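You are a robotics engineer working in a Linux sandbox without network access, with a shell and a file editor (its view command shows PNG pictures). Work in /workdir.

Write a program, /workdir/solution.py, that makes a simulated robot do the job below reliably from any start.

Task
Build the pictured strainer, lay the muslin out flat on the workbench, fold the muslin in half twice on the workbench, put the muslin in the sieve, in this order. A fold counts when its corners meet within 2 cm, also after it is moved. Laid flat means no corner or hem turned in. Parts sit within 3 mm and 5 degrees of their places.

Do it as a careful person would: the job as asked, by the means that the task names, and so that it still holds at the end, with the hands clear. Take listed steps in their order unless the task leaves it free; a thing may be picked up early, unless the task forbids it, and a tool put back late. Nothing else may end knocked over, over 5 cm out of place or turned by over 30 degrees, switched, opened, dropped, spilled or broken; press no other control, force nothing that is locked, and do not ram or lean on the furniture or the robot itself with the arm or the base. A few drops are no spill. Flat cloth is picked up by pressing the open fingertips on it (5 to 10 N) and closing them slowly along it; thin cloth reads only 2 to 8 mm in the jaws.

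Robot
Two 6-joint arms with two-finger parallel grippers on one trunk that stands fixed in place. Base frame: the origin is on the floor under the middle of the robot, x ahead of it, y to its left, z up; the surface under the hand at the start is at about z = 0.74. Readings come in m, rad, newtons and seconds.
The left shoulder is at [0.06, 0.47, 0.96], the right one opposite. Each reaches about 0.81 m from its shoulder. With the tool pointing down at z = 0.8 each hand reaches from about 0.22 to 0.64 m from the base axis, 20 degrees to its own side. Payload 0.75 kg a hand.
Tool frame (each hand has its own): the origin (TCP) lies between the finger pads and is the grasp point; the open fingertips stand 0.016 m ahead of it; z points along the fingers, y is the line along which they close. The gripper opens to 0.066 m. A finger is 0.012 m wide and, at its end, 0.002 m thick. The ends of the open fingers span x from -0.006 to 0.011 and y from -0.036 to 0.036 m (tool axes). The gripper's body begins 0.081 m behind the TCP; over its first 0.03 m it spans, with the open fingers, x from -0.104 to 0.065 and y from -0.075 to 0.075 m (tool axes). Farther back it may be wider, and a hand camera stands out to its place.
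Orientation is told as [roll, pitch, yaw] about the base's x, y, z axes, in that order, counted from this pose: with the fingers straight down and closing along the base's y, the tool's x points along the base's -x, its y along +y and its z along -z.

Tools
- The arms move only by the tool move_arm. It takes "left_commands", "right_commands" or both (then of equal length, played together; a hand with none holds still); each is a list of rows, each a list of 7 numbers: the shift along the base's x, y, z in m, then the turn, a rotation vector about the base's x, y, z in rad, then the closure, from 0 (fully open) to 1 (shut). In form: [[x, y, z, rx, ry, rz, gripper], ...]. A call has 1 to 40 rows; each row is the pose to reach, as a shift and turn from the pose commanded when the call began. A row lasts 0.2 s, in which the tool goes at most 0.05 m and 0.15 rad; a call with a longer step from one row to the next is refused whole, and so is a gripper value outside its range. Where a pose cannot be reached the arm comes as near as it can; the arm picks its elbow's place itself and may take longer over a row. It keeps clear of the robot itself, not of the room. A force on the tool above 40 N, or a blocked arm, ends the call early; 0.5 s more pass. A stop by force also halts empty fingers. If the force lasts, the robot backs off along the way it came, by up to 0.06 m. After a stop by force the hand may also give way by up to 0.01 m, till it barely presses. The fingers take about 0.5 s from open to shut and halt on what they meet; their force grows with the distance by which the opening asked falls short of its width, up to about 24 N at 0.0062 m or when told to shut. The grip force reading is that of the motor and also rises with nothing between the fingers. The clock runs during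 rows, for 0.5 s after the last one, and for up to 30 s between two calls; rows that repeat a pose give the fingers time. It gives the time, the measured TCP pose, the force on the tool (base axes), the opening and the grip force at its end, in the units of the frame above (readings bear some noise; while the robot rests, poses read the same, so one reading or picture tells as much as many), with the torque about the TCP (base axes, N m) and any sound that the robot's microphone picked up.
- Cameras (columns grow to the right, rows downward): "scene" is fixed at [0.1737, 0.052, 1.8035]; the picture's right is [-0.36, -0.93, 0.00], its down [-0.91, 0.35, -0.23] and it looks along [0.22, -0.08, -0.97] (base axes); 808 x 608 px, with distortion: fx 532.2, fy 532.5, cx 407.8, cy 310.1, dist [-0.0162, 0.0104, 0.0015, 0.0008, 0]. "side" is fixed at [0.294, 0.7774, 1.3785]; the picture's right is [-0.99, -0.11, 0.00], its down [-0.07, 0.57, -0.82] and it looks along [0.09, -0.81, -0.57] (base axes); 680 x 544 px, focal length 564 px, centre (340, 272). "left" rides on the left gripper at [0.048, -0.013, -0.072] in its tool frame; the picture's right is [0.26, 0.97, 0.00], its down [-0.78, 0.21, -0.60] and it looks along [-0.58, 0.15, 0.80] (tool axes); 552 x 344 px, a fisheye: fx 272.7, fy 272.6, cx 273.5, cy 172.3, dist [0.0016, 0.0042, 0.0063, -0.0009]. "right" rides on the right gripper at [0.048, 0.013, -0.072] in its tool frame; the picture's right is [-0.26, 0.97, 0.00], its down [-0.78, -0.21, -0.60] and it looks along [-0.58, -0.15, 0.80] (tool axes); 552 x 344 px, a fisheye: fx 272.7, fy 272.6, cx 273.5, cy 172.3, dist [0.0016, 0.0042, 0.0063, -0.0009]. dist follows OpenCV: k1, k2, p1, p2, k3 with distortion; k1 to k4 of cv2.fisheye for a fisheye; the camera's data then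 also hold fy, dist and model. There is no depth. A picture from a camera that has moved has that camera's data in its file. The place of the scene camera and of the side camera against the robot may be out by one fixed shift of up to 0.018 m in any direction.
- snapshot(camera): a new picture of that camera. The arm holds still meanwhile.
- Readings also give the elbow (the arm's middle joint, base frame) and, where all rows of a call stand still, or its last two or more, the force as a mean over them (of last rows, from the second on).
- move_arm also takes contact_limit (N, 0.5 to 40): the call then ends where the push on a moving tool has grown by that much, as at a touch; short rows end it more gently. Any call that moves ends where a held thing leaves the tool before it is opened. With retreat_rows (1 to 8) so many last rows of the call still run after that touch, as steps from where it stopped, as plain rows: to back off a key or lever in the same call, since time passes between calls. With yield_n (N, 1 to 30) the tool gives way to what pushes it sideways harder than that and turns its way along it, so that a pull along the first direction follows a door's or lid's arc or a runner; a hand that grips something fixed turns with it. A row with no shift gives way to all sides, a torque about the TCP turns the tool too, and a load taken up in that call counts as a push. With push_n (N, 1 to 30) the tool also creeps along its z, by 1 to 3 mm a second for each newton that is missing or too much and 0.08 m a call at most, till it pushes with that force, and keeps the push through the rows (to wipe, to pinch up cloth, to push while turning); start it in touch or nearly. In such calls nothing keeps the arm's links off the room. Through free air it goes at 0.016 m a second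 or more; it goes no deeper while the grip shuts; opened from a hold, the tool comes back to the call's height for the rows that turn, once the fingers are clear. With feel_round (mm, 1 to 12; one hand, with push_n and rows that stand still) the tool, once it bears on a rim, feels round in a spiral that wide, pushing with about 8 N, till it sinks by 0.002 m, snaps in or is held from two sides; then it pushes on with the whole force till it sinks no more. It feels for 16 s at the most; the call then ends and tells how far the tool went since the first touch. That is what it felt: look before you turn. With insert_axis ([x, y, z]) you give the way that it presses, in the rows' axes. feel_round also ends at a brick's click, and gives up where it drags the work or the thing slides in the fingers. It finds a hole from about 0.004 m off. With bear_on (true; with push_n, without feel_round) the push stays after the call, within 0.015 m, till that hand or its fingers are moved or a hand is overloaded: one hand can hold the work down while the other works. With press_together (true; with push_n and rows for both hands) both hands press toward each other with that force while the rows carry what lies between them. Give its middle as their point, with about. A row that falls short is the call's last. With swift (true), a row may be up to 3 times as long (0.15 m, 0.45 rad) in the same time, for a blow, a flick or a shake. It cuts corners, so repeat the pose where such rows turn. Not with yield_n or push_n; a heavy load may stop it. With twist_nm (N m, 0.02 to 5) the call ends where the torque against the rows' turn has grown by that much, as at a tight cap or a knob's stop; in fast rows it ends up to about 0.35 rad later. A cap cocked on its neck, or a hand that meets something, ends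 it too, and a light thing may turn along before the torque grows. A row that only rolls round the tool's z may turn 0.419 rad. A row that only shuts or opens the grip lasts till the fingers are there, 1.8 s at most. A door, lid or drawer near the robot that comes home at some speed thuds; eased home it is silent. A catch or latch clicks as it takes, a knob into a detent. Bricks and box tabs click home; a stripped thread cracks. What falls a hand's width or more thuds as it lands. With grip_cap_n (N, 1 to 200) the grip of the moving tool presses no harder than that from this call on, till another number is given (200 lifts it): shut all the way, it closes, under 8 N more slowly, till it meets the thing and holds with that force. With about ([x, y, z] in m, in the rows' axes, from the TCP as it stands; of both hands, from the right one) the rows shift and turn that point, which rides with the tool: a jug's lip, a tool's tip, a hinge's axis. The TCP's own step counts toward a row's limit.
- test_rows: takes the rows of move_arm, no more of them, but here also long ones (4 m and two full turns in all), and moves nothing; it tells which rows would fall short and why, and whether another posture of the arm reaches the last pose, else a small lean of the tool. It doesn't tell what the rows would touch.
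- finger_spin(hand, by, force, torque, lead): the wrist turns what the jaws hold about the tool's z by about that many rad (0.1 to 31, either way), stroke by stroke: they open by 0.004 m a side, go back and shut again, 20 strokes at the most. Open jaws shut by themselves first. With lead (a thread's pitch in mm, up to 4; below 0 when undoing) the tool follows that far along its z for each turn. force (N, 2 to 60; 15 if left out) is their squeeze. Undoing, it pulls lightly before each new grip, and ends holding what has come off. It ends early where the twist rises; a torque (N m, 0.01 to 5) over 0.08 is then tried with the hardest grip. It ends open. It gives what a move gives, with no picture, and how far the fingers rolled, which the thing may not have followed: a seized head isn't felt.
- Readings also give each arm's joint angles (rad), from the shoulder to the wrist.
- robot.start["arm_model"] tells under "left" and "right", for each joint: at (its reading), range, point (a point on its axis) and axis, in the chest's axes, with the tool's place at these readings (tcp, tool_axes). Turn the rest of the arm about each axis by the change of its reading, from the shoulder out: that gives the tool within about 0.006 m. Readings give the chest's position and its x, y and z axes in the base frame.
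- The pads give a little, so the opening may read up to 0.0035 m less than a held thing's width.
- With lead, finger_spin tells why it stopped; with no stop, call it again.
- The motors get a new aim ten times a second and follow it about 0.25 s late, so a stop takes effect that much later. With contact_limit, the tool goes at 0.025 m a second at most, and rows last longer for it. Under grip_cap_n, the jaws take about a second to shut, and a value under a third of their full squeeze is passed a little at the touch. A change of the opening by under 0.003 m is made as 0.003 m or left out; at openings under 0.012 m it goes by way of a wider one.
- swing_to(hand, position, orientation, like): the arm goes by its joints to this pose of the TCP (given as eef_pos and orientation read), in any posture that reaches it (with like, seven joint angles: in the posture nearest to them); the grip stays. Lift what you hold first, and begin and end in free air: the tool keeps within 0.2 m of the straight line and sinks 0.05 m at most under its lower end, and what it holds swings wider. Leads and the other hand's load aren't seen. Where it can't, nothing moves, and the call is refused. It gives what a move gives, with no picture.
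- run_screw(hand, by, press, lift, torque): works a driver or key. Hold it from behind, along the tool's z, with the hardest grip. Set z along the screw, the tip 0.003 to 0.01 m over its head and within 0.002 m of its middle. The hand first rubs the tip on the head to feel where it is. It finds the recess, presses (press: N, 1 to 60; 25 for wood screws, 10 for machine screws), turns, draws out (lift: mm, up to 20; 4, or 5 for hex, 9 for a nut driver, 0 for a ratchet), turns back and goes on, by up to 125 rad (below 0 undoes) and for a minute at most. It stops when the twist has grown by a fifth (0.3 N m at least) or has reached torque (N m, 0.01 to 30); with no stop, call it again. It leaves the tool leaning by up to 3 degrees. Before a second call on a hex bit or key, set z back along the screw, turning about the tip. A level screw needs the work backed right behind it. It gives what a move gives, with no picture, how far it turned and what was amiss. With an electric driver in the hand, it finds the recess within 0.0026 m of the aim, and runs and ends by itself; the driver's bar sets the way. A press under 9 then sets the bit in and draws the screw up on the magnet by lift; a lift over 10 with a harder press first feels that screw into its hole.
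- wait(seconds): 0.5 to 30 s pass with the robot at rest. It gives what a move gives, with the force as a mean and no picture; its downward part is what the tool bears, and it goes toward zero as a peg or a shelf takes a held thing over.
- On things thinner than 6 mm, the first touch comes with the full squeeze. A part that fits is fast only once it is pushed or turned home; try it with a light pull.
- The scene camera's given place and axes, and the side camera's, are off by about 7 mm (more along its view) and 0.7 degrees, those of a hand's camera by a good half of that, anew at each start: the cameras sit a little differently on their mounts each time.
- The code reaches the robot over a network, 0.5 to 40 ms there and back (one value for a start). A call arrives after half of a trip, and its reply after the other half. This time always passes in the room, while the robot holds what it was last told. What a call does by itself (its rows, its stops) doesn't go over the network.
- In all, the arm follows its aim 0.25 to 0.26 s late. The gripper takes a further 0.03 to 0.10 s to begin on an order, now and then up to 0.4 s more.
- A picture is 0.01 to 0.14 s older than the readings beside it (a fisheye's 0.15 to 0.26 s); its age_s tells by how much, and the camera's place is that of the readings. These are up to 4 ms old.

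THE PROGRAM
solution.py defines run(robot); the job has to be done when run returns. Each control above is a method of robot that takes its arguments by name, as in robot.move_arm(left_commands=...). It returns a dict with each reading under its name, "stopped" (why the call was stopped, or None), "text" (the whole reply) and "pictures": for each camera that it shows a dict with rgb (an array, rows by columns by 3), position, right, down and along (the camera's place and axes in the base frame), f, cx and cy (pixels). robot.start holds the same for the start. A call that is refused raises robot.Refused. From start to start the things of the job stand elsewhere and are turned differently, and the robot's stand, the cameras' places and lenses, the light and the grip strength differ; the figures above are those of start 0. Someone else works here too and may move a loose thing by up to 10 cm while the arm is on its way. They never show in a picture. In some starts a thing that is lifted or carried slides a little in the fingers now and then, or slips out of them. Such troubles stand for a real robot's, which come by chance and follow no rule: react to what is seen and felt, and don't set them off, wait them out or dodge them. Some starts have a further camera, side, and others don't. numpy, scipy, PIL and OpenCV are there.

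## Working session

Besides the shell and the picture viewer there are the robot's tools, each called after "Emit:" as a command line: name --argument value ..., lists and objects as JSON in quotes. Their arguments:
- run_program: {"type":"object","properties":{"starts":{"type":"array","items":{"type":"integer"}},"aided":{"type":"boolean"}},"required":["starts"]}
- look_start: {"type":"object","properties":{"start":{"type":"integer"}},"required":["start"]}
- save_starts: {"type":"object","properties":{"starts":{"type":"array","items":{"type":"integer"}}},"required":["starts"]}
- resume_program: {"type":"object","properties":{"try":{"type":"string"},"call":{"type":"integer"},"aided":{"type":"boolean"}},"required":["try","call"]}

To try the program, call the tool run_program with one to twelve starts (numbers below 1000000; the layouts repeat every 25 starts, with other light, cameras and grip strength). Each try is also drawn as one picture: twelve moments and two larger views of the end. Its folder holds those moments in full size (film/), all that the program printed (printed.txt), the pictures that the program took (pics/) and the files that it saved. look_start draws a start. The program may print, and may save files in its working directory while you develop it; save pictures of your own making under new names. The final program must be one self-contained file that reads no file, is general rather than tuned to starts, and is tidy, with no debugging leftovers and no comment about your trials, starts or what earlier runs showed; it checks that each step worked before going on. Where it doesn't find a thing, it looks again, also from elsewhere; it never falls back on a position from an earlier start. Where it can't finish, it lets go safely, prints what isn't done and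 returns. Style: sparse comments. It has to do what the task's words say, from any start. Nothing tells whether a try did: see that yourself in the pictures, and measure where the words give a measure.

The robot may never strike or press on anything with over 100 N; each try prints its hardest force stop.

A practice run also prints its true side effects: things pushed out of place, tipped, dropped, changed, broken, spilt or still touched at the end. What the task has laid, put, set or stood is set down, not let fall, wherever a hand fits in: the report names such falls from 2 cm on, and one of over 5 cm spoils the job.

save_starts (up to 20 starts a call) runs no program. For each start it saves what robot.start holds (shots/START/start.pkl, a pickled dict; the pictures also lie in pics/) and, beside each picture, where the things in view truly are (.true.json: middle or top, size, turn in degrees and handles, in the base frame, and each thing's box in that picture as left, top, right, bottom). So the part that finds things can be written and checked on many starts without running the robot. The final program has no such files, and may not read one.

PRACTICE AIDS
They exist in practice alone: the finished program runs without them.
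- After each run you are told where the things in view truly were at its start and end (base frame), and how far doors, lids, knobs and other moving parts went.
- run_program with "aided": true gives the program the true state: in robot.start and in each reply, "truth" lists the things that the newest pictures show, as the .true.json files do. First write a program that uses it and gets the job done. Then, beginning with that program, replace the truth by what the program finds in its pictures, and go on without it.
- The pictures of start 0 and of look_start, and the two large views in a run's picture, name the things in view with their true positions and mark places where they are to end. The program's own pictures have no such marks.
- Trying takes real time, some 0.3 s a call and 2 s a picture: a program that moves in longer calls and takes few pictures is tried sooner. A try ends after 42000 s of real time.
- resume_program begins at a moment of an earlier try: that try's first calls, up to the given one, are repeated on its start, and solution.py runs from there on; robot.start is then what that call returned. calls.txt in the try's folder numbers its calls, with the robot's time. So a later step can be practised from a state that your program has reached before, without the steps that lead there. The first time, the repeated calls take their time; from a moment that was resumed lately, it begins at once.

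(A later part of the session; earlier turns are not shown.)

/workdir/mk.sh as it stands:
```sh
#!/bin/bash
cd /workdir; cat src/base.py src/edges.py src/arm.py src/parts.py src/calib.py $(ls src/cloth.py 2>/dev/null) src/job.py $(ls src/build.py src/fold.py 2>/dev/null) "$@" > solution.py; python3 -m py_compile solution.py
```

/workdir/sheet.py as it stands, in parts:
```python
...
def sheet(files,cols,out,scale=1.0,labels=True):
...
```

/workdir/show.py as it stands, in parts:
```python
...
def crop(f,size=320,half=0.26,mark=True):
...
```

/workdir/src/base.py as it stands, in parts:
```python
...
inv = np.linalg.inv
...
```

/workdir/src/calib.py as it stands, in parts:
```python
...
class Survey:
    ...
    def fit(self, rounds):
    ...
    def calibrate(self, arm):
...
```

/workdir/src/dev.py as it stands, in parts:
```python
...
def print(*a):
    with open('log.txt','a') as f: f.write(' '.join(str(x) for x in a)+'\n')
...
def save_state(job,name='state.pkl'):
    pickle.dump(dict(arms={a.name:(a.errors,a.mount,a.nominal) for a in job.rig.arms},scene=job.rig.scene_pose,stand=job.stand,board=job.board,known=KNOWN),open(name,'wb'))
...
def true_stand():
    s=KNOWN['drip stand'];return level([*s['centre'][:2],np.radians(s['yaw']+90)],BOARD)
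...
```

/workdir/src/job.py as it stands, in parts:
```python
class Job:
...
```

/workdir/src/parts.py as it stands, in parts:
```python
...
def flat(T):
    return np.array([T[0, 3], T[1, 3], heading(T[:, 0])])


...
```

```bash
cd /workdir && cat show.py sheet.py && ls runs && cat src/exp2.py src/exp3.py | head -80
```

```text
import sys,pickle,glob,cv2,numpy as np
exec(open('/workdir/src/base.py').read())
from sheet import sheet
def load(f):
    return pickle.load(open(f,'rb'))
def muslin(T):
    m=[t for t in T if t['name']=='muslin']
    return m[0] if m else None
def crop(f,size=320,half=0.26,mark=True):
    cam,tag,pic,T=load(f);v=View(pic);v.pose=pic.get("pose",v.pose);m=muslin(T)
    img=v.rgb[...,::-1].copy()
    if cam in('left','right'):
        s=size/img.shape[0];out=cv2.resize(img,None,fx=s,fy=s)[:, int(116*s):int(116*s)+size].copy()
        P=(v.project(np.array(m['own_corners']))*s-[int(116*s),0]) if m else []
    elif m and m['top_z']<0.86:
        c=np.array(m['centre'][:2]);pl=Plan(c-half,c+half,2*half/size);out=pl.draw(v,0.745,img);P=pl.cell(np.array(m['own_corners']))
    elif m:
        c=np.array(m['centre']);u=v.project(c);r=half*v.f[0]/norm(c-v.eye);s=size/(2*r)
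        M=np.array([[s,0,size/2-s*u[0]],[0,s,size/2-s*u[1]]]);out=cv2.warpAffine(img,M,(size,size),flags=cv2.INTER_CUBIC);P=v.project(np.array(m['own_corners']))*s+M[:,2]
    else: out=cv2.resize(img,(size,size));P=[]
    if mark:
        for k,p in enumerate(P): cv2.circle(out,tuple(int(x) for x in np.clip(p,-999,2000)),3,[(0,0,255),(0,160,0),(255,0,0),(255,0,255)][k],1)
    return out,f"{f.split('/')[-2][4:]} {f[-7:-4]} {cam} {tag}"
if __name__=='__main__':
    cols=int(sys.argv[1]);size=int(sys.argv[2]);tags=sys.argv[3].split(',');ims=[];lab=[]
    for d in sys.argv[4:]:
        for f in sorted(glob.glob(d+'/snap*.pkl')):
            cam,tag,_,_=load(f)
            if tags==['all'] or any(t in cam+':'+tag for t in tags):
                a,b=crop(f,size);ims.append(a);lab.append(b)
    sheet(ims,cols,'/workdir/v/a.png',1.0,lab)
import sys,cv2,numpy as np
def sheet(files,cols,out,scale=1.0,labels=True):
    ims=[cv2.imread(f) if isinstance(f,str) else f for f in files]
    ims=[cv2.resize(i,None,fx=scale,fy=scale,interpolation=cv2.INTER_AREA if scale<1 else cv2.INTER_CUBIC) for i in ims]
    h=max(i.shape[0] for i in ims);w=max(i.shape[1] for i in ims)
    rows=(len(ims)+cols-1)//cols
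    S=np.zeros((rows*h,cols*w,3),np.uint8)
    for k,i in enumerate(ims):
        r,c=divmod(k,cols);S[r*h:r*h+i.shape[0],c*w:c*w+i.shape[1]]=i
        if labels:
            t=(files[k][-28:] if isinstance(files[k],str) else str(k)) if labels is True else str(labels[k])
            cv2.putText(S,t,(c*w+3,r*h+14),0,0.45,(0,0,0),3);cv2.putText(S,t,(c*w+3,r*h+14),0,0.45,(0,255,255),1)
    cv2.imwrite(out,S)
if __name__=='__main__':
    sheet(sys.argv[4:],int(sys.argv[2]),sys.argv[1],float(sys.argv[3]))
003_start0
004_start0
004_start3
004_start4
004_start7
005_start0
005_start3
005_start4
005_start7
006_start0
006_start10
006_start12
007_start1
007_start19
008_start0
008_start2
008_start3
008_start7
009_start0
009_start3
010_start0
010_start3
011_start0
011_start3
012_start3

def run(robot):
    L,R=Arm(robot,'left'),Arm(robot,'right')
    L.go([0.2,0.55,1.1],DOWN)
    R.go([0.25,-0.55,1.1],DOWN)
    v,T=snap(robot,'scene','start')
    b=np.array(T['drip stand']['centre'])
    rng=np.random.default_rng(1)
    out=[]
    for arm,home in ((L,[0.2,0.55,1.1]),(R,[0.25,-0.55,1.1])):
        s=1 if arm is L else -1
        for k in range(16):
            for _ in range(1000):
                p=b+[rng.uniform(-0.22,-0.04),s*rng.uniform(-0.08,0.22),rng.uniform(0.16,0.3)]
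                yaw=rng.uniform(-1.3,0.3)*s
                Rm=rot(rng.normal(0,0.15,3)*[1,1,0])@arm.tool(p,yaw)
                if norm(p-0.2*Rm[:,2]-arm.shoulder)>0.585: continue
                d=unit(b-p+0.07*Rm[:,2]-0.048*Rm[:,0])@Rm
                if d@unit([-0.35,0.1*s,0.93])>0.9: break
            arm.go(p,Rm,hold=1,step=0.045)
            snap(robot,arm.name,'cal')
            out.append((arm.name,len(LOG),arm.pose.copy(),arm.aim.copy(),arm.joints.copy(),arm.force.copy(),np.array(arm.reply[arm.name+'_wrist_torque'])))
        arm.go(home,DOWN)
    pickle.dump((out,robot.start),open('cal.pkl','wb'))

def run(robot):
    L,R=Arm(robot,'left'),Arm(robot,'right')
    out=[]
    R.go([0.35,-0.3,1.0],DOWN)
    p=np.array([0.42,-0.25,0.93])
    r=robot.swing_to(hand='right',position=list(p),orientation=[0,0,0.5]);R.read(r);print(r['text'][:50],R.p,r['right_orientation'],r['clock'])
    R.aim=frame(rotz(0.5)@DOWN,p)
    out.append(('swing',R.pose.copy(),R.aim.copy(),R.joints.copy(),R.force.copy()))
    for tag,d in (('z',[0,0,-.004]),('r',[.0034,.002,0]),('t',[-.002,.0034,0])):
        for k in [1,2,3,4,5,6,7,8,7,6,5,4,3,2,1,0]:
            R.go(p+k*np.array(d));out.append((tag,R.pose.copy(),R.aim.copy(),R.joints.copy(),R.force.copy()))
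    r=robot.wait(seconds=3);R.read(r);out.append(('wait',R.pose.copy(),R.aim.copy(),R.joints.copy(),R.force.copy()))
    rng=np.random.default_rng(0)
    for k in range(24):
        t=p+rng.uniform(-1,1,3)*[.1,.1,.06];a=R.aim[:3,3].copy()
        R.path([t-unit(t-a)*.02,t-unit(t-a)*.006,t],step=.04);out.append(('rnd',R.pose.copy(),R.aim.copy(),R.joints.copy(),R.force.copy()))
    pickle.dump(out,open('hy.pkl','wb'))
```

View /workdir/start0/pics/000_scene.png

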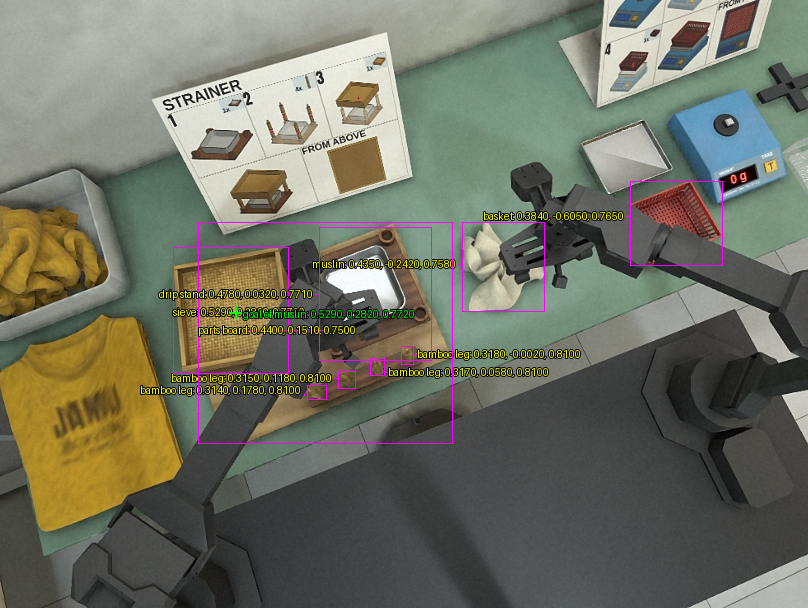

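```bash
cd /workdir && mkdir -p states && cat > src/exp7.py <<'E'


def run(robot):
    job=Job(robot);rig=job.rig
    t=time.process_time()
    job.calibrate()
    save_state(job)
    G=job.stand@inv(true_stand())
    print('done',rig.clock,time.process_time()-t,job.survey.fit(0),(job.stand-true_stand())[:2,3]*1000,np.degrees(flat(G)[2]))
E
./mk.sh src/dev.py src/exp7.py; python3 -c "import mujoco;print(mujoco.__version__)"
```

```text
3.10.0
```

Emit:
run_program --starts '[0,1,2,3,5,7,9,11,14,16,20,22]' --aided true

```text
start 0: the program ran to its end; ended at 51 s after 37 calls; force stops 0; side effects: none; picture: runs/013_start0/film.png
truly, at the start (base frame, m): bamboo leg middle [0.314, 0.178, 0.81], turned 91.0 degrees; bamboo leg middle [0.315, 0.118, 0.81], turned 91.0 degrees; bamboo leg middle [0.317, 0.058, 0.81], turned 91.0 degrees; bamboo leg middle [0.318, -0.002, 0.81], turned 91.0 degrees; sieve middle [0.529, 0.282, 0.772], turned -100.0 degrees; muslin middle [0.435, -0.242, 0.758], its own corners [[0.53, -0.269, 0.742], [0.497, -0.192, 0.741], [0.368, -0.155, 0.742], [0.414, -0.341, 0.741]], 26% lying open; workbench top [0.593, -0.23, 0.74], turned 91.0 degrees; sieve top [0.529, 0.282, 0.772], turned 80.0 degrees; parts board middle [0.44, 0.151, 0.75], turned -89.0 degrees; drip stand middle [0.478, 0.032, 0.771], turned -89.0 degrees; basket middle [0.384, -0.605, 0.765], turned -89.0 degrees
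truly, at the end (base frame, m): bamboo leg middle [0.314, 0.178, 0.81], turned 91.0 degrees; bamboo leg middle [0.315, 0.118, 0.81], turned 91.0 degrees; bamboo leg middle [0.317, 0.058, 0.81], turned 91.0 degrees; bamboo leg middle [0.318, -0.002, 0.81], turned 91.0 degrees; sieve middle [0.529, 0.282, 0.772], turned -100.0 degrees; muslin middle [0.435, -0.242, 0.758], its own corners [[0.53, -0.269, 0.742], [0.497, -0.192, 0.741], [0.368, -0.155, 0.742], [0.414, -0.341, 0.741]], 26% lying open; workbench top [0.593, -0.23, 0.74], turned 91.0 degrees; sieve top [0.529, 0.282, 0.772], turned 80.0 degrees; basket middle [0.384, -0.605, 0.765], turned -89.0 degrees; folded yellow t-shirt middle [0.437, 0.602, 0.769], turned -87.0 degrees; folded yellow t-shirt middle [0.454, 0.608, 0.749], turned -90.0 degrees

start 1: the program ran to its end; ended at 54 s after 38 calls; force stops 0; side effects: none; picture: runs/013_start1/film.png
truly, at the start (base frame, m): bamboo leg middle [0.395, 0.148, 0.81], turned 85.0 degrees; bamboo leg middle [0.391, 0.088, 0.81], turned 85.0 degrees; bamboo leg middle [0.386, 0.028, 0.81], turned 85.0 degrees; bamboo leg middle [0.381, -0.032, 0.81], turned 85.0 degrees; sieve middle [0.58, 0.251, 0.772], turned -92.0 degrees; muslin middle [0.426, -0.311, 0.761], its own corners [[0.517, -0.313, 0.748], [0.454, -0.26, 0.741], [0.347, -0.268, 0.742], [0.426, -0.421, 0.747]], 22% lying open; workbench top [0.63, -0.288, 0.74], turned 85.0 degrees; sieve top [0.58, 0.251, 0.772], turned 88.0 degrees; parts board middle [0.518, 0.108, 0.75], turned -95.0 degrees; drip stand middle [0.543, -0.015, 0.771], turned -95.0 degrees
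truly, at the end (base frame, m): bamboo leg middle [0.395, 0.148, 0.81], turned 85.0 degrees; bamboo leg middle [0.391, 0.088, 0.81], turned 85.0 degrees; bamboo leg middle [0.386, 0.028, 0.81], turned 85.0 degrees; bamboo leg middle [0.381, -0.032, 0.81], turned 85.0 degrees; sieve middle [0.58, 0.251, 0.772], turned -92.0 degrees; muslin middle [0.426, -0.311, 0.761], its own corners [[0.517, -0.313, 0.748], [0.454, -0.26, 0.741], [0.347, -0.268, 0.742], [0.426, -0.421, 0.747]], 22% lying open; workbench top [0.63, -0.288, 0.74], turned 85.0 degrees; sieve top [0.58, 0.251, 0.772], turned 88.0 degrees; basket middle [0.382, -0.639, 0.765], turned -95.0 degrees

start 2: the program ran to its end; ended at 53 s after 37 calls; force stops 0; side effects: none; picture: runs/013_start2/film.png
truly, at the start (base frame, m): bamboo leg middle [0.392, 0.387, 0.81], turned 87.0 degrees; bamboo leg middle [0.389, 0.327, 0.81], turned 87.0 degrees; bamboo leg middle [0.385, 0.267, 0.81], turned 87.0 degrees; bamboo leg middle [0.382, 0.207, 0.81], turned 87.0 degrees; sieve middle [0.557, 0.467, 0.772], turned -93.0 degrees; muslin middle [0.46, -0.065, 0.761], its own corners [[0.55, -0.058, 0.748], [0.495, -0.015, 0.741], [0.384, -0.01, 0.741], [0.458, -0.168, 0.741]], 22% lying open; workbench top [0.637, -0.043, 0.74], turned 87.0 degrees; sieve top [0.557, 0.467, 0.772], turned 87.0 degrees; parts board middle [0.515, 0.35, 0.75], turned -93.0 degrees; drip stand middle [0.543, 0.228, 0.771], turned -93.0 degrees; basket middle [0.397, -0.4, 0.765], turned -93.0 degrees
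truly, at the end (base frame, m): bamboo leg middle [0.392, 0.387, 0.81], turned 87.0 degrees; bamboo leg middle [0.389, 0.327, 0.81], turned 87.0 degrees; bamboo leg middle [0.385, 0.267, 0.81], turned 87.0 degrees; bamboo leg middle [0.382, 0.207, 0.81], turned 87.0 degrees; sieve middle [0.557, 0.467, 0.772], turned -93.0 degrees; muslin middle [0.46, -0.065, 0.761], its own corners [[0.55, -0.058, 0.748], [0.495, -0.015, 0.741], [0.384, -0.01, 0.741], [0.458, -0.168, 0.741]], 22% lying open; workbench top [0.637, -0.043, 0.74], turned 87.0 degrees; sieve top [0.557, 0.467, 0.772], turned 87.0 degrees; yellow key middle [0.416, -0.666, 0.773], slid to -0.0 (shut 0.0, open 0.002); basket middle [0.397, -0.4, 0.765], turned -93.0 degrees; pouch middle [0.375, -0.774, 0.759]; small balance middle [0.496, -0.621, 0.772], turned -93.0 degrees
truly, parts that move: yellow key slides from 0 (shut) to 2 (open) mm: -0 at the start, -0 to -0 on the way, -0 at the end

start 3: the program ran to its end; ended at 51 s after 37 calls; force stops 0; side effects: none; picture: runs/013_start3/film.png
truly, at the start (base frame, m): bamboo leg middle [0.389, 0.159, 0.81], turned 90.0 degrees; bamboo leg middle [0.389, 0.099, 0.81], turned 90.0 degrees; bamboo leg middle [0.39, 0.039, 0.81], turned 90.0 degrees; bamboo leg middle [0.39, -0.021, 0.81], turned 90.0 degrees; sieve middle [0.617, 0.281, 0.772], turned -86.0 degrees; muslin middle [0.439, -0.291, 0.76], its own corners [[0.523, -0.286, 0.746], [0.464, -0.236, 0.741], [0.362, -0.235, 0.741], [0.435, -0.39, 0.741]], 22% lying open; workbench top [0.66, -0.255, 0.74], turned 90.0 degrees; sieve top [0.617, 0.281, 0.772], turned 94.0 degrees; parts board middle [0.514, 0.13, 0.75], turned -90.0 degrees; drip stand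 middle [0.55, 0.01, 0.771], turned -90.0 degrees; basket middle [0.442, -0.626, 0.765], turned -90.0 degrees
truly, at the end (base frame, m): bamboo leg middle [0.389, 0.159, 0.81], turned 90.0 degrees; bamboo leg middle [0.389, 0.099, 0.81], turned 90.0 degrees; bamboo leg middle [0.39, 0.039, 0.81], turned 90.0 degrees; bamboo leg middle [0.39, -0.021, 0.81], turned 90.0 degrees; sieve middle [0.617, 0.281, 0.772], turned -86.0 degrees; muslin middle [0.439, -0.291, 0.76], its own corners [[0.523, -0.286, 0.746], [0.464, -0.236, 0.741], [0.362, -0.235, 0.741], [0.435, -0.39, 0.741]], 22% lying open; workbench top [0.66, -0.255, 0.74], turned 90.0 degrees; sieve top [0.617, 0.281, 0.772], turned 94.0 degrees; basket middle [0.442, -0.626, 0.765], turned -90.0 degrees; folded yellow t-shirt middle [0.521, 0.581, 0.769], turned -89.0 degrees

start 5: the program ran to its end; ended at 52 s after 37 calls; force stops 0; side effects: none; picture: runs/013_start5/film.png
truly, at the start (base frame, m): bamboo leg middle [0.338, 0.324, 0.81], turned 89.0 degrees; bamboo leg middle [0.336, 0.264, 0.81], turned 89.0 degrees; bamboo leg middle [0.335, 0.204, 0.81], turned 89.0 degrees; bamboo leg middle [0.334, 0.144, 0.81], turned 89.0 degrees; sieve middle [0.551, 0.4, 0.772], turned 178.0 degrees; muslin middle [0.461, -0.12, 0.76], its own corners [[0.552, -0.113, 0.741], [0.5, -0.052, 0.741], [0.399, -0.062, 0.741], [0.477, -0.2, 0.741]], 21% lying open; workbench top [0.599, -0.096, 0.74], turned 89.0 degrees; sieve top [0.551, 0.4, 0.772], turned -2.0 degrees; drip stand middle [0.495, 0.171, 0.771], turned -91.0 degrees; parts board middle [0.462, 0.292, 0.75], turned -91.0 degrees; basket middle [0.374, -0.462, 0.765], turned -91.0 degrees
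truly, at the end (base frame, m): bamboo leg middle [0.338, 0.324, 0.81], turned 89.0 degrees; bamboo leg middle [0.336, 0.264, 0.81], turned 89.0 degrees; bamboo leg middle [0.335, 0.204, 0.81], turned 89.0 degrees; bamboo leg middle [0.334, 0.144, 0.81], turned 89.0 degrees; sieve middle [0.551, 0.4, 0.772], turned 178.0 degrees; muslin middle [0.461, -0.12, 0.76], its own corners [[0.552, -0.113, 0.741], [0.5, -0.052, 0.741], [0.399, -0.062, 0.741], [0.477, -0.2, 0.741]], 21% lying open; workbench top [0.599, -0.096, 0.74], turned 89.0 degrees; sieve top [0.551, 0.4, 0.772], turned -2.0 degrees; basket middle [0.374, -0.462, 0.765], turned -91.0 degrees; yellow key middle [0.403, -0.727, 0.773], slid to -0.0 (shut 0.0, open 0.002)
truly, parts that move: yellow key slides from 0 (shut) to 2 (open) mm: -0 at the start, -0 to -0 on the way, -0 at the end

start 7: the program ran to its end; ended at 52 s after 37 calls; force stops 0; side effects: none; picture: runs/013_start7/film.png
truly, at the start (base frame, m): bamboo leg middle [0.333, 0.177, 0.81], turned 92.0 degrees; bamboo leg middle [0.335, 0.117, 0.81], turned 92.0 degrees; bamboo leg middle [0.338, 0.057, 0.81], turned 92.0 degrees; bamboo leg middle [0.341, -0.003, 0.81], turned 92.0 degrees; sieve middle [0.527, 0.3, 0.772], turned -179.0 degrees; muslin middle [0.421, -0.257, 0.759], its own corners [[0.503, -0.301, 0.753], [0.475, -0.23, 0.741], [0.354, -0.194, 0.743], [0.378, -0.354, 0.741]], 24% lying open; workbench top [0.62, -0.226, 0.74], turned 92.0 degrees; sieve top [0.527, 0.3, 0.772], turned 1.0 degrees; parts board middle [0.459, 0.152, 0.75], turned -88.0 degrees; drip stand middle [0.499, 0.034, 0.771], turned -88.0 degrees; basket middle [0.417, -0.605, 0.765], turned -88.0 degrees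; steel platter middle [0.592, -0.598, 0.752], turned -88.0 degrees
truly, at the end (base frame, m): bamboo leg middle [0.333, 0.177, 0.81], turned 92.0 degrees; bamboo leg middle [0.335, 0.117, 0.81], turned 92.0 degrees; bamboo leg middle [0.338, 0.057, 0.81], turned 92.0 degrees; bamboo leg middle [0.341, -0.003, 0.81], turned 92.0 degrees; sieve middle [0.527, 0.3, 0.772], turned -179.0 degrees; muslin middle [0.421, -0.257, 0.759], its own corners [[0.503, -0.301, 0.753], [0.475, -0.23, 0.741], [0.354, -0.194, 0.743], [0.378, -0.354, 0.741]], 24% lying open; workbench top [0.62, -0.226, 0.74], turned 92.0 degrees; sieve top [0.527, 0.3, 0.772], turned 1.0 degrees; folded yellow t-shirt middle [0.448, 0.603, 0.769], turned -86.0 degrees; basket middle [0.417, -0.605, 0.765], turned -88.0 degrees; folded yellow t-shirt middle [0.465, 0.609, 0.749], turned -89.0 degrees

start 9: the program ran to its end; ended at 53 s after 38 calls; force stops 0; side effects: none; picture: runs/013_start9/film.png
truly, at the start (base frame, m): bamboo leg middle [0.329, 0.134, 0.81], turned 85.0 degrees; bamboo leg middle [0.324, 0.074, 0.81], turned 85.0 degrees; bamboo leg middle [0.318, 0.014, 0.81], turned 85.0 degrees; bamboo leg middle [0.313, -0.046, 0.81], turned 85.0 degrees; sieve middle [0.579, 0.204, 0.772], turned -97.0 degrees; muslin middle [0.324, -0.351, 0.758], its own corners [[0.412, -0.332, 0.745], [0.351, -0.282, 0.741], [0.24, -0.344, 0.743], [0.33, -0.441, 0.74]], 21% lying open; workbench top [0.559, -0.304, 0.74], turned 85.0 degrees; sieve top [0.579, 0.204, 0.772], turned 83.0 degrees; parts board middle [0.451, 0.092, 0.75], turned -95.0 degrees; drip stand middle [0.475, -0.03, 0.771], turned -95.0 degrees; basket middle [0.307, -0.653, 0.765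], turned -95.0 degrees; steel platter middle [0.481, -0.669, 0.752], turned -95.0 degrees
truly, at the end (base frame, m): bamboo leg middle [0.329, 0.134, 0.81], turned 85.0 degrees; bamboo leg middle [0.324, 0.074, 0.81], turned 85.0 degrees; bamboo leg middle [0.318, 0.014, 0.81], turned 85.0 degrees; bamboo leg middle [0.313, -0.046, 0.81], turned 85.0 degrees; sieve middle [0.579, 0.204, 0.772], turned -97.0 degrees; muslin middle [0.324, -0.351, 0.758], its own corners [[0.412, -0.332, 0.745], [0.351, -0.282, 0.741], [0.24, -0.344, 0.743], [0.33, -0.441, 0.74]], 21% lying open; workbench top [0.559, -0.304, 0.74], turned 85.0 degrees; sieve top [0.579, 0.204, 0.772], turned 83.0 degrees; basket middle [0.307, -0.653, 0.765], turned -95.0 degrees; folded yellow t-shirt middle [0.501, 0.541, 0.769], turned -94.0 degrees; steel platter middle [0.481, -0.669, 0.752], turned -95.0 degrees; folded yellow t-shirt middle [0.519, 0.544, 0.749], turned -97.0 degrees

start 11: the program ran to its end; ended at 55 s after 38 calls; force stops 0; side effects: none; picture: runs/013_start11/film.png
truly, at the start (base frame, m): bamboo leg middle [0.335, 0.333, 0.81], turned 91.0 degrees; bamboo leg middle [0.336, 0.273, 0.81], turned 91.0 degrees; bamboo leg middle [0.337, 0.213, 0.81], turned 91.0 degrees; bamboo leg middle [0.338, 0.153, 0.81], turned 91.0 degrees; sieve middle [0.553, 0.444, 0.772], turned -10.0 degrees; muslin middle [0.397, -0.078, 0.762], its own corners [[0.46, -0.142, 0.754], [0.461, -0.054, 0.74], [0.344, 0.004, 0.742], [0.377, -0.147, 0.741]], 23% lying open; workbench top [0.61, -0.078, 0.74], turned 91.0 degrees; sieve top [0.553, 0.444, 0.772], turned 170.0 degrees; drip stand middle [0.497, 0.186, 0.771], turned -89.0 degrees; parts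 board middle [0.46, 0.305, 0.75], turned -89.0 degrees; basket middle [0.396, -0.451, 0.765], turned -89.0 degrees
truly, at the end (base frame, m): bamboo leg middle [0.335, 0.333, 0.81], turned 91.0 degrees; bamboo leg middle [0.336, 0.273, 0.81], turned 91.0 degrees; bamboo leg middle [0.337, 0.213, 0.81], turned 91.0 degrees; bamboo leg middle [0.338, 0.153, 0.81], turned 91.0 degrees; sieve middle [0.553, 0.444, 0.772], turned -10.0 degrees; muslin middle [0.397, -0.078, 0.762], its own corners [[0.46, -0.142, 0.754], [0.461, -0.054, 0.74], [0.344, 0.004, 0.742], [0.377, -0.147, 0.741]], 23% lying open; workbench top [0.61, -0.078, 0.74], turned 91.0 degrees; sieve top [0.553, 0.444, 0.772], turned 170.0 degrees; basket middle [0.396, -0.451, 0.765], turned -89.0 degrees; yellow key middle [0.433, -0.715, 0.773], slid to -0.0 (shut 0.0, open 0.002)
truly, parts that move: yellow key slides from 0 (shut) to 2 (open) mm: -0 at the start, -0 to -0 on the way, -0 at the end

start 14: the program ran to its end; ended at 53 s after 38 calls; force stops 0; side effects: none; picture: runs/013_start14/film.png
truly, at the start (base frame, m): bamboo leg middle [0.343, 0.343, 0.81], turned 90.0 degrees; bamboo leg middle [0.344, 0.283, 0.81], turned 90.0 degrees; bamboo leg middle [0.345, 0.223, 0.81], turned 90.0 degrees; bamboo leg middle [0.345, 0.164, 0.81], turned 90.0 degrees; sieve middle [0.554, 0.442, 0.772], turned 98.0 degrees; muslin middle [0.503, -0.109, 0.758], its own corners [[0.584, -0.113, 0.741], [0.537, -0.06, 0.741], [0.456, -0.097, 0.741], [0.51, -0.166, 0.741]], 20% lying open; workbench top [0.616, -0.069, 0.74], turned 90.0 degrees; sieve top [0.554, 0.442, 0.772], turned -82.0 degrees; drip stand middle [0.505, 0.195, 0.771], turned -90.0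 degrees; parts board middle [0.469, 0.315, 0.75], turned -90.0 degrees; basket middle [0.4, -0.441, 0.765], turned -90.0 degrees
truly, at the end (base frame, m): bamboo leg middle [0.343, 0.343, 0.81], turned 90.0 degrees; bamboo leg middle [0.344, 0.283, 0.81], turned 90.0 degrees; bamboo leg middle [0.345, 0.223, 0.81], turned 90.0 degrees; bamboo leg middle [0.345, 0.164, 0.81], turned 90.0 degrees; sieve middle [0.554, 0.442, 0.772], turned 98.0 degrees; muslin middle [0.503, -0.109, 0.758], its own corners [[0.584, -0.113, 0.741], [0.537, -0.06, 0.741], [0.456, -0.097, 0.741], [0.51, -0.166, 0.741]], 20% lying open; workbench top [0.616, -0.069, 0.74], turned 90.0 degrees; sieve top [0.554, 0.442, 0.772], turned -82.0 degrees; basket middle [0.4, -0.441, 0.765], turned -90.0 degrees; yellow key middle [0.437, -0.706, 0.773], slid to -0.0 (shut 0.0, open 0.002)
truly, parts that move: yellow key slides from 0 (shut) to 2 (open) mm: -0 at the start, -0 to -0 on the way, -0 at the end

start 16: the program ran to its end; ended at 52 s after 37 calls; force stops 0; side effects: none; picture: runs/013_start16/film.png
truly, at the start (base frame, m): bamboo leg middle [0.328, 0.351, 0.81], turned 92.0 degrees; bamboo leg middle [0.33, 0.291, 0.81], turned 92.0 degrees; bamboo leg middle [0.333, 0.231, 0.81], turned 92.0 degrees; bamboo leg middle [0.336, 0.171, 0.81], turned 92.0 degrees; sieve middle [0.512, 0.465, 0.772], turned -10.0 degrees; muslin middle [0.499, -0.123, 0.759], its own corners [[0.584, -0.093, 0.748], [0.516, -0.046, 0.741], [0.424, -0.097, 0.773], [0.525, -0.211, 0.74]], 21% lying open; workbench top [0.615, -0.052, 0.74], turned 92.0 degrees; sieve top [0.512, 0.465, 0.772], turned 170.0 degrees; parts board middle [0.454, 0.326, 0.75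], turned -88.0 degrees; drip stand middle [0.494, 0.208, 0.771], turned -88.0 degrees; leaflet middle [0.778, 0.183, 0.873], turned -90.0 degrees
truly, at the end (base frame, m): bamboo leg middle [0.328, 0.351, 0.81], turned 92.0 degrees; bamboo leg middle [0.33, 0.291, 0.81], turned 92.0 degrees; bamboo leg middle [0.333, 0.231, 0.81], turned 92.0 degrees; bamboo leg middle [0.336, 0.171, 0.81], turned 92.0 degrees; sieve middle [0.512, 0.465, 0.772], turned -10.0 degrees; muslin middle [0.499, -0.123, 0.759], its own corners [[0.584, -0.093, 0.748], [0.516, -0.046, 0.741], [0.424, -0.097, 0.773], [0.525, -0.211, 0.74]], 21% lying open; workbench top [0.615, -0.052, 0.74], turned 92.0 degrees; sieve top [0.512, 0.465, 0.772], turned 170.0 degrees; basket middle [0.412, -0.432, 0.765], turned -88.0 degrees; yellow key middle [0.457, -0.695, 0.773], slid to -0.0 (shut 0.0, open 0.002)
truly, parts that move: yellow key slides from 0 (shut) to 2 (open) mm: -0 at the start, -0 to -0 on the way, -0 at the end

start 20: the program ran to its end; ended at 52 s after 37 calls; force stops 0; side effects: none; picture: runs/013_start20/film.png
truly, at the start (base frame, m): bamboo leg middle [0.342, 0.341, 0.81], turned 88.0 degrees; bamboo leg middle [0.34, 0.281, 0.81], turned 88.0 degrees; bamboo leg middle [0.337, 0.221, 0.81], turned 88.0 degrees; bamboo leg middle [0.335, 0.161, 0.81], turned 88.0 degrees; sieve middle [0.52, 0.44, 0.772], turned -18.0 degrees; muslin middle [0.433, -0.11, 0.761], its own corners [[0.531, -0.112, 0.741], [0.467, -0.068, 0.741], [0.349, -0.044, 0.741], [0.49, -0.167, 0.743]], 24% lying open; workbench top [0.594, -0.085, 0.74], turned 88.0 degrees; sieve top [0.52, 0.44, 0.772], turned 162.0 degrees; parts board middle [0.466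, 0.306, 0.75], turned -92.0 degrees; drip stand middle [0.496, 0.184, 0.771], turned -92.0 degrees; leaflet middle [0.779, 0.148, 0.873], turned -98.0 degrees
truly, at the end (base frame, m): bamboo leg middle [0.342, 0.341, 0.81], turned 88.0 degrees; bamboo leg middle [0.34, 0.281, 0.81], turned 88.0 degrees; bamboo leg middle [0.337, 0.221, 0.81], turned 88.0 degrees; bamboo leg middle [0.335, 0.161, 0.81], turned 88.0 degrees; sieve middle [0.52, 0.44, 0.772], turned -18.0 degrees; muslin middle [0.433, -0.11, 0.761], its own corners [[0.531, -0.112, 0.741], [0.467, -0.068, 0.741], [0.349, -0.044, 0.741], [0.49, -0.167, 0.743]], 24% lying open; workbench top [0.594, -0.085, 0.74], turned 88.0 degrees; sieve top [0.52, 0.44, 0.772], turned 162.0 degrees; basket middle [0.36, -0.445, 0.765], turned -92.0 degrees; yellow key middle [0.383, -0.712, 0.773], slid to -0.0 (shut 0.0, open 0.002); small balance middle [0.463, -0.665, 0.772], turned -92.0 degrees; pouch middle [0.344, -0.82, 0.759]
truly, parts that move: yellow key slides from 0 (shut) to 2 (open) mm: -0 at the start, -0 to -0 on the way, -0 at the end

start 22: the program ran to its end; ended at 53 s after 38 calls; force stops 0; side effects: none; picture: runs/013_start22/film.png
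truly, at the start (base frame, m): bamboo leg middle [0.358, 0.191, 0.81], turned 84.0 degrees; bamboo leg middle [0.352, 0.132, 0.81], turned 84.0 degrees; bamboo leg middle [0.346, 0.072, 0.81], turned 84.0 degrees; bamboo leg middle [0.341, 0.012, 0.81], turned 84.0 degrees; sieve middle [0.584, 0.283, 0.772], turned 8.0 degrees; muslin middle [0.471, -0.278, 0.754], its own corners [[0.581, -0.273, 0.742], [0.529, -0.184, 0.741], [0.399, -0.197, 0.742], [0.409, -0.406, 0.741]], 36% lying open; workbench top [0.585, -0.248, 0.74], turned 84.0 degrees; sieve top [0.584, 0.283, 0.772], turned -172.0 degrees; drip stand middle [0.503, 0.027, 0.771], turned -96.0 degrees; parts board middle [0.48, 0.149, 0.75], turned -96.0 degrees; basket middle [0.331, -0.595, 0.765], turned -96.0 degrees; steel platter middle [0.505, -0.612, 0.752], turned -96.0 degrees
truly, at the end (base frame, m): bamboo leg middle [0.358, 0.191, 0.81], turned 84.0 degrees; bamboo leg middle [0.352, 0.132, 0.81], turned 84.0 degrees; bamboo leg middle [0.346, 0.072, 0.81], turned 84.0 degrees; bamboo leg middle [0.341, 0.012, 0.81], turned 84.0 degrees; sieve middle [0.584, 0.283, 0.772], turned 8.0 degrees; muslin middle [0.471, -0.278, 0.754], its own corners [[0.581, -0.273, 0.742], [0.529, -0.184, 0.741], [0.399, -0.197, 0.742], [0.409, -0.406, 0.741]], 36% lying open; workbench top [0.585, -0.248, 0.74], turned 84.0 degrees; sieve top [0.584, 0.283, 0.772], turned -172.0 degrees; basket middle [0.331, -0.595, 0.765], turned -96.0 degrees; steel platter middle [0.505, -0.612, 0.752], turned -96.0 degrees; folded yellow t-shirt middle [0.532, 0.597, 0.769], turned -94.0 degrees
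```

```bash
cd /workdir && for s in 0 1 2 3 5 7 9 11 14 16 20 22; do cp runs/013_start$s/state.pkl states/$s.pkl; cat runs/013_start$s/log.txt; done; cat > t16.py <<'E'
from show import *
ims=[];lab=[]
for s in [0,1,2,3,5,7,9,11,14,16,20,22]:
    a,b=crop(f'/workdir/runs/013_start{s}/snap001.pkl',300,0.15);ims.append(a);lab.append(str(s))
sheet(ims,4,'v/a.png',1.0,lab)
E
python3 t16.py
```

```text
done 51.5 5.755634982999999 0.34951659122293793 [-2.7559  1.4858] 0.5228593907183877
done 53.8 5.820621081 0.41660229907685187 [5.853  0.3526] 0.3782040415165493
done 52.7 5.765961712 0.37291182393855044 [-3.6638  2.0886] 0.1969173148488947
done 50.6 5.794494029 0.33997215122562696 [-4.696   2.6148] 1.1015930854969698
done 51.8 5.686341215 0.4562370664068583 [1.9865 2.5549] 0.20370693700040454
done 51.7 5.766450477999999 0.34011547748261095 [2.3855 1.058 ] 0.7916927225142248
done 52.9 5.938742951 0.41779998724633644 [-3.1652  3.0696] -0.03002426160010379
done 54.5 5.930150523 0.401771410214421 [7.3849 0.9989] -0.10569941140250608
done 53.3 5.758180823 0.4052162242545442 [ 0.6067 -2.4023] 0.2955625091945352
done 52.1 5.779422362 0.35289694423079665 [2.485 4.992] 0.43204517027120193
done 52.2 5.677202859 0.3848964970276222 [ 4.2007 -0.7966] -0.6941021872968383
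done 52.9 5.58192455 0.3849099229007793 [-5.6053 -5.2984] 0.0897470730326544
```

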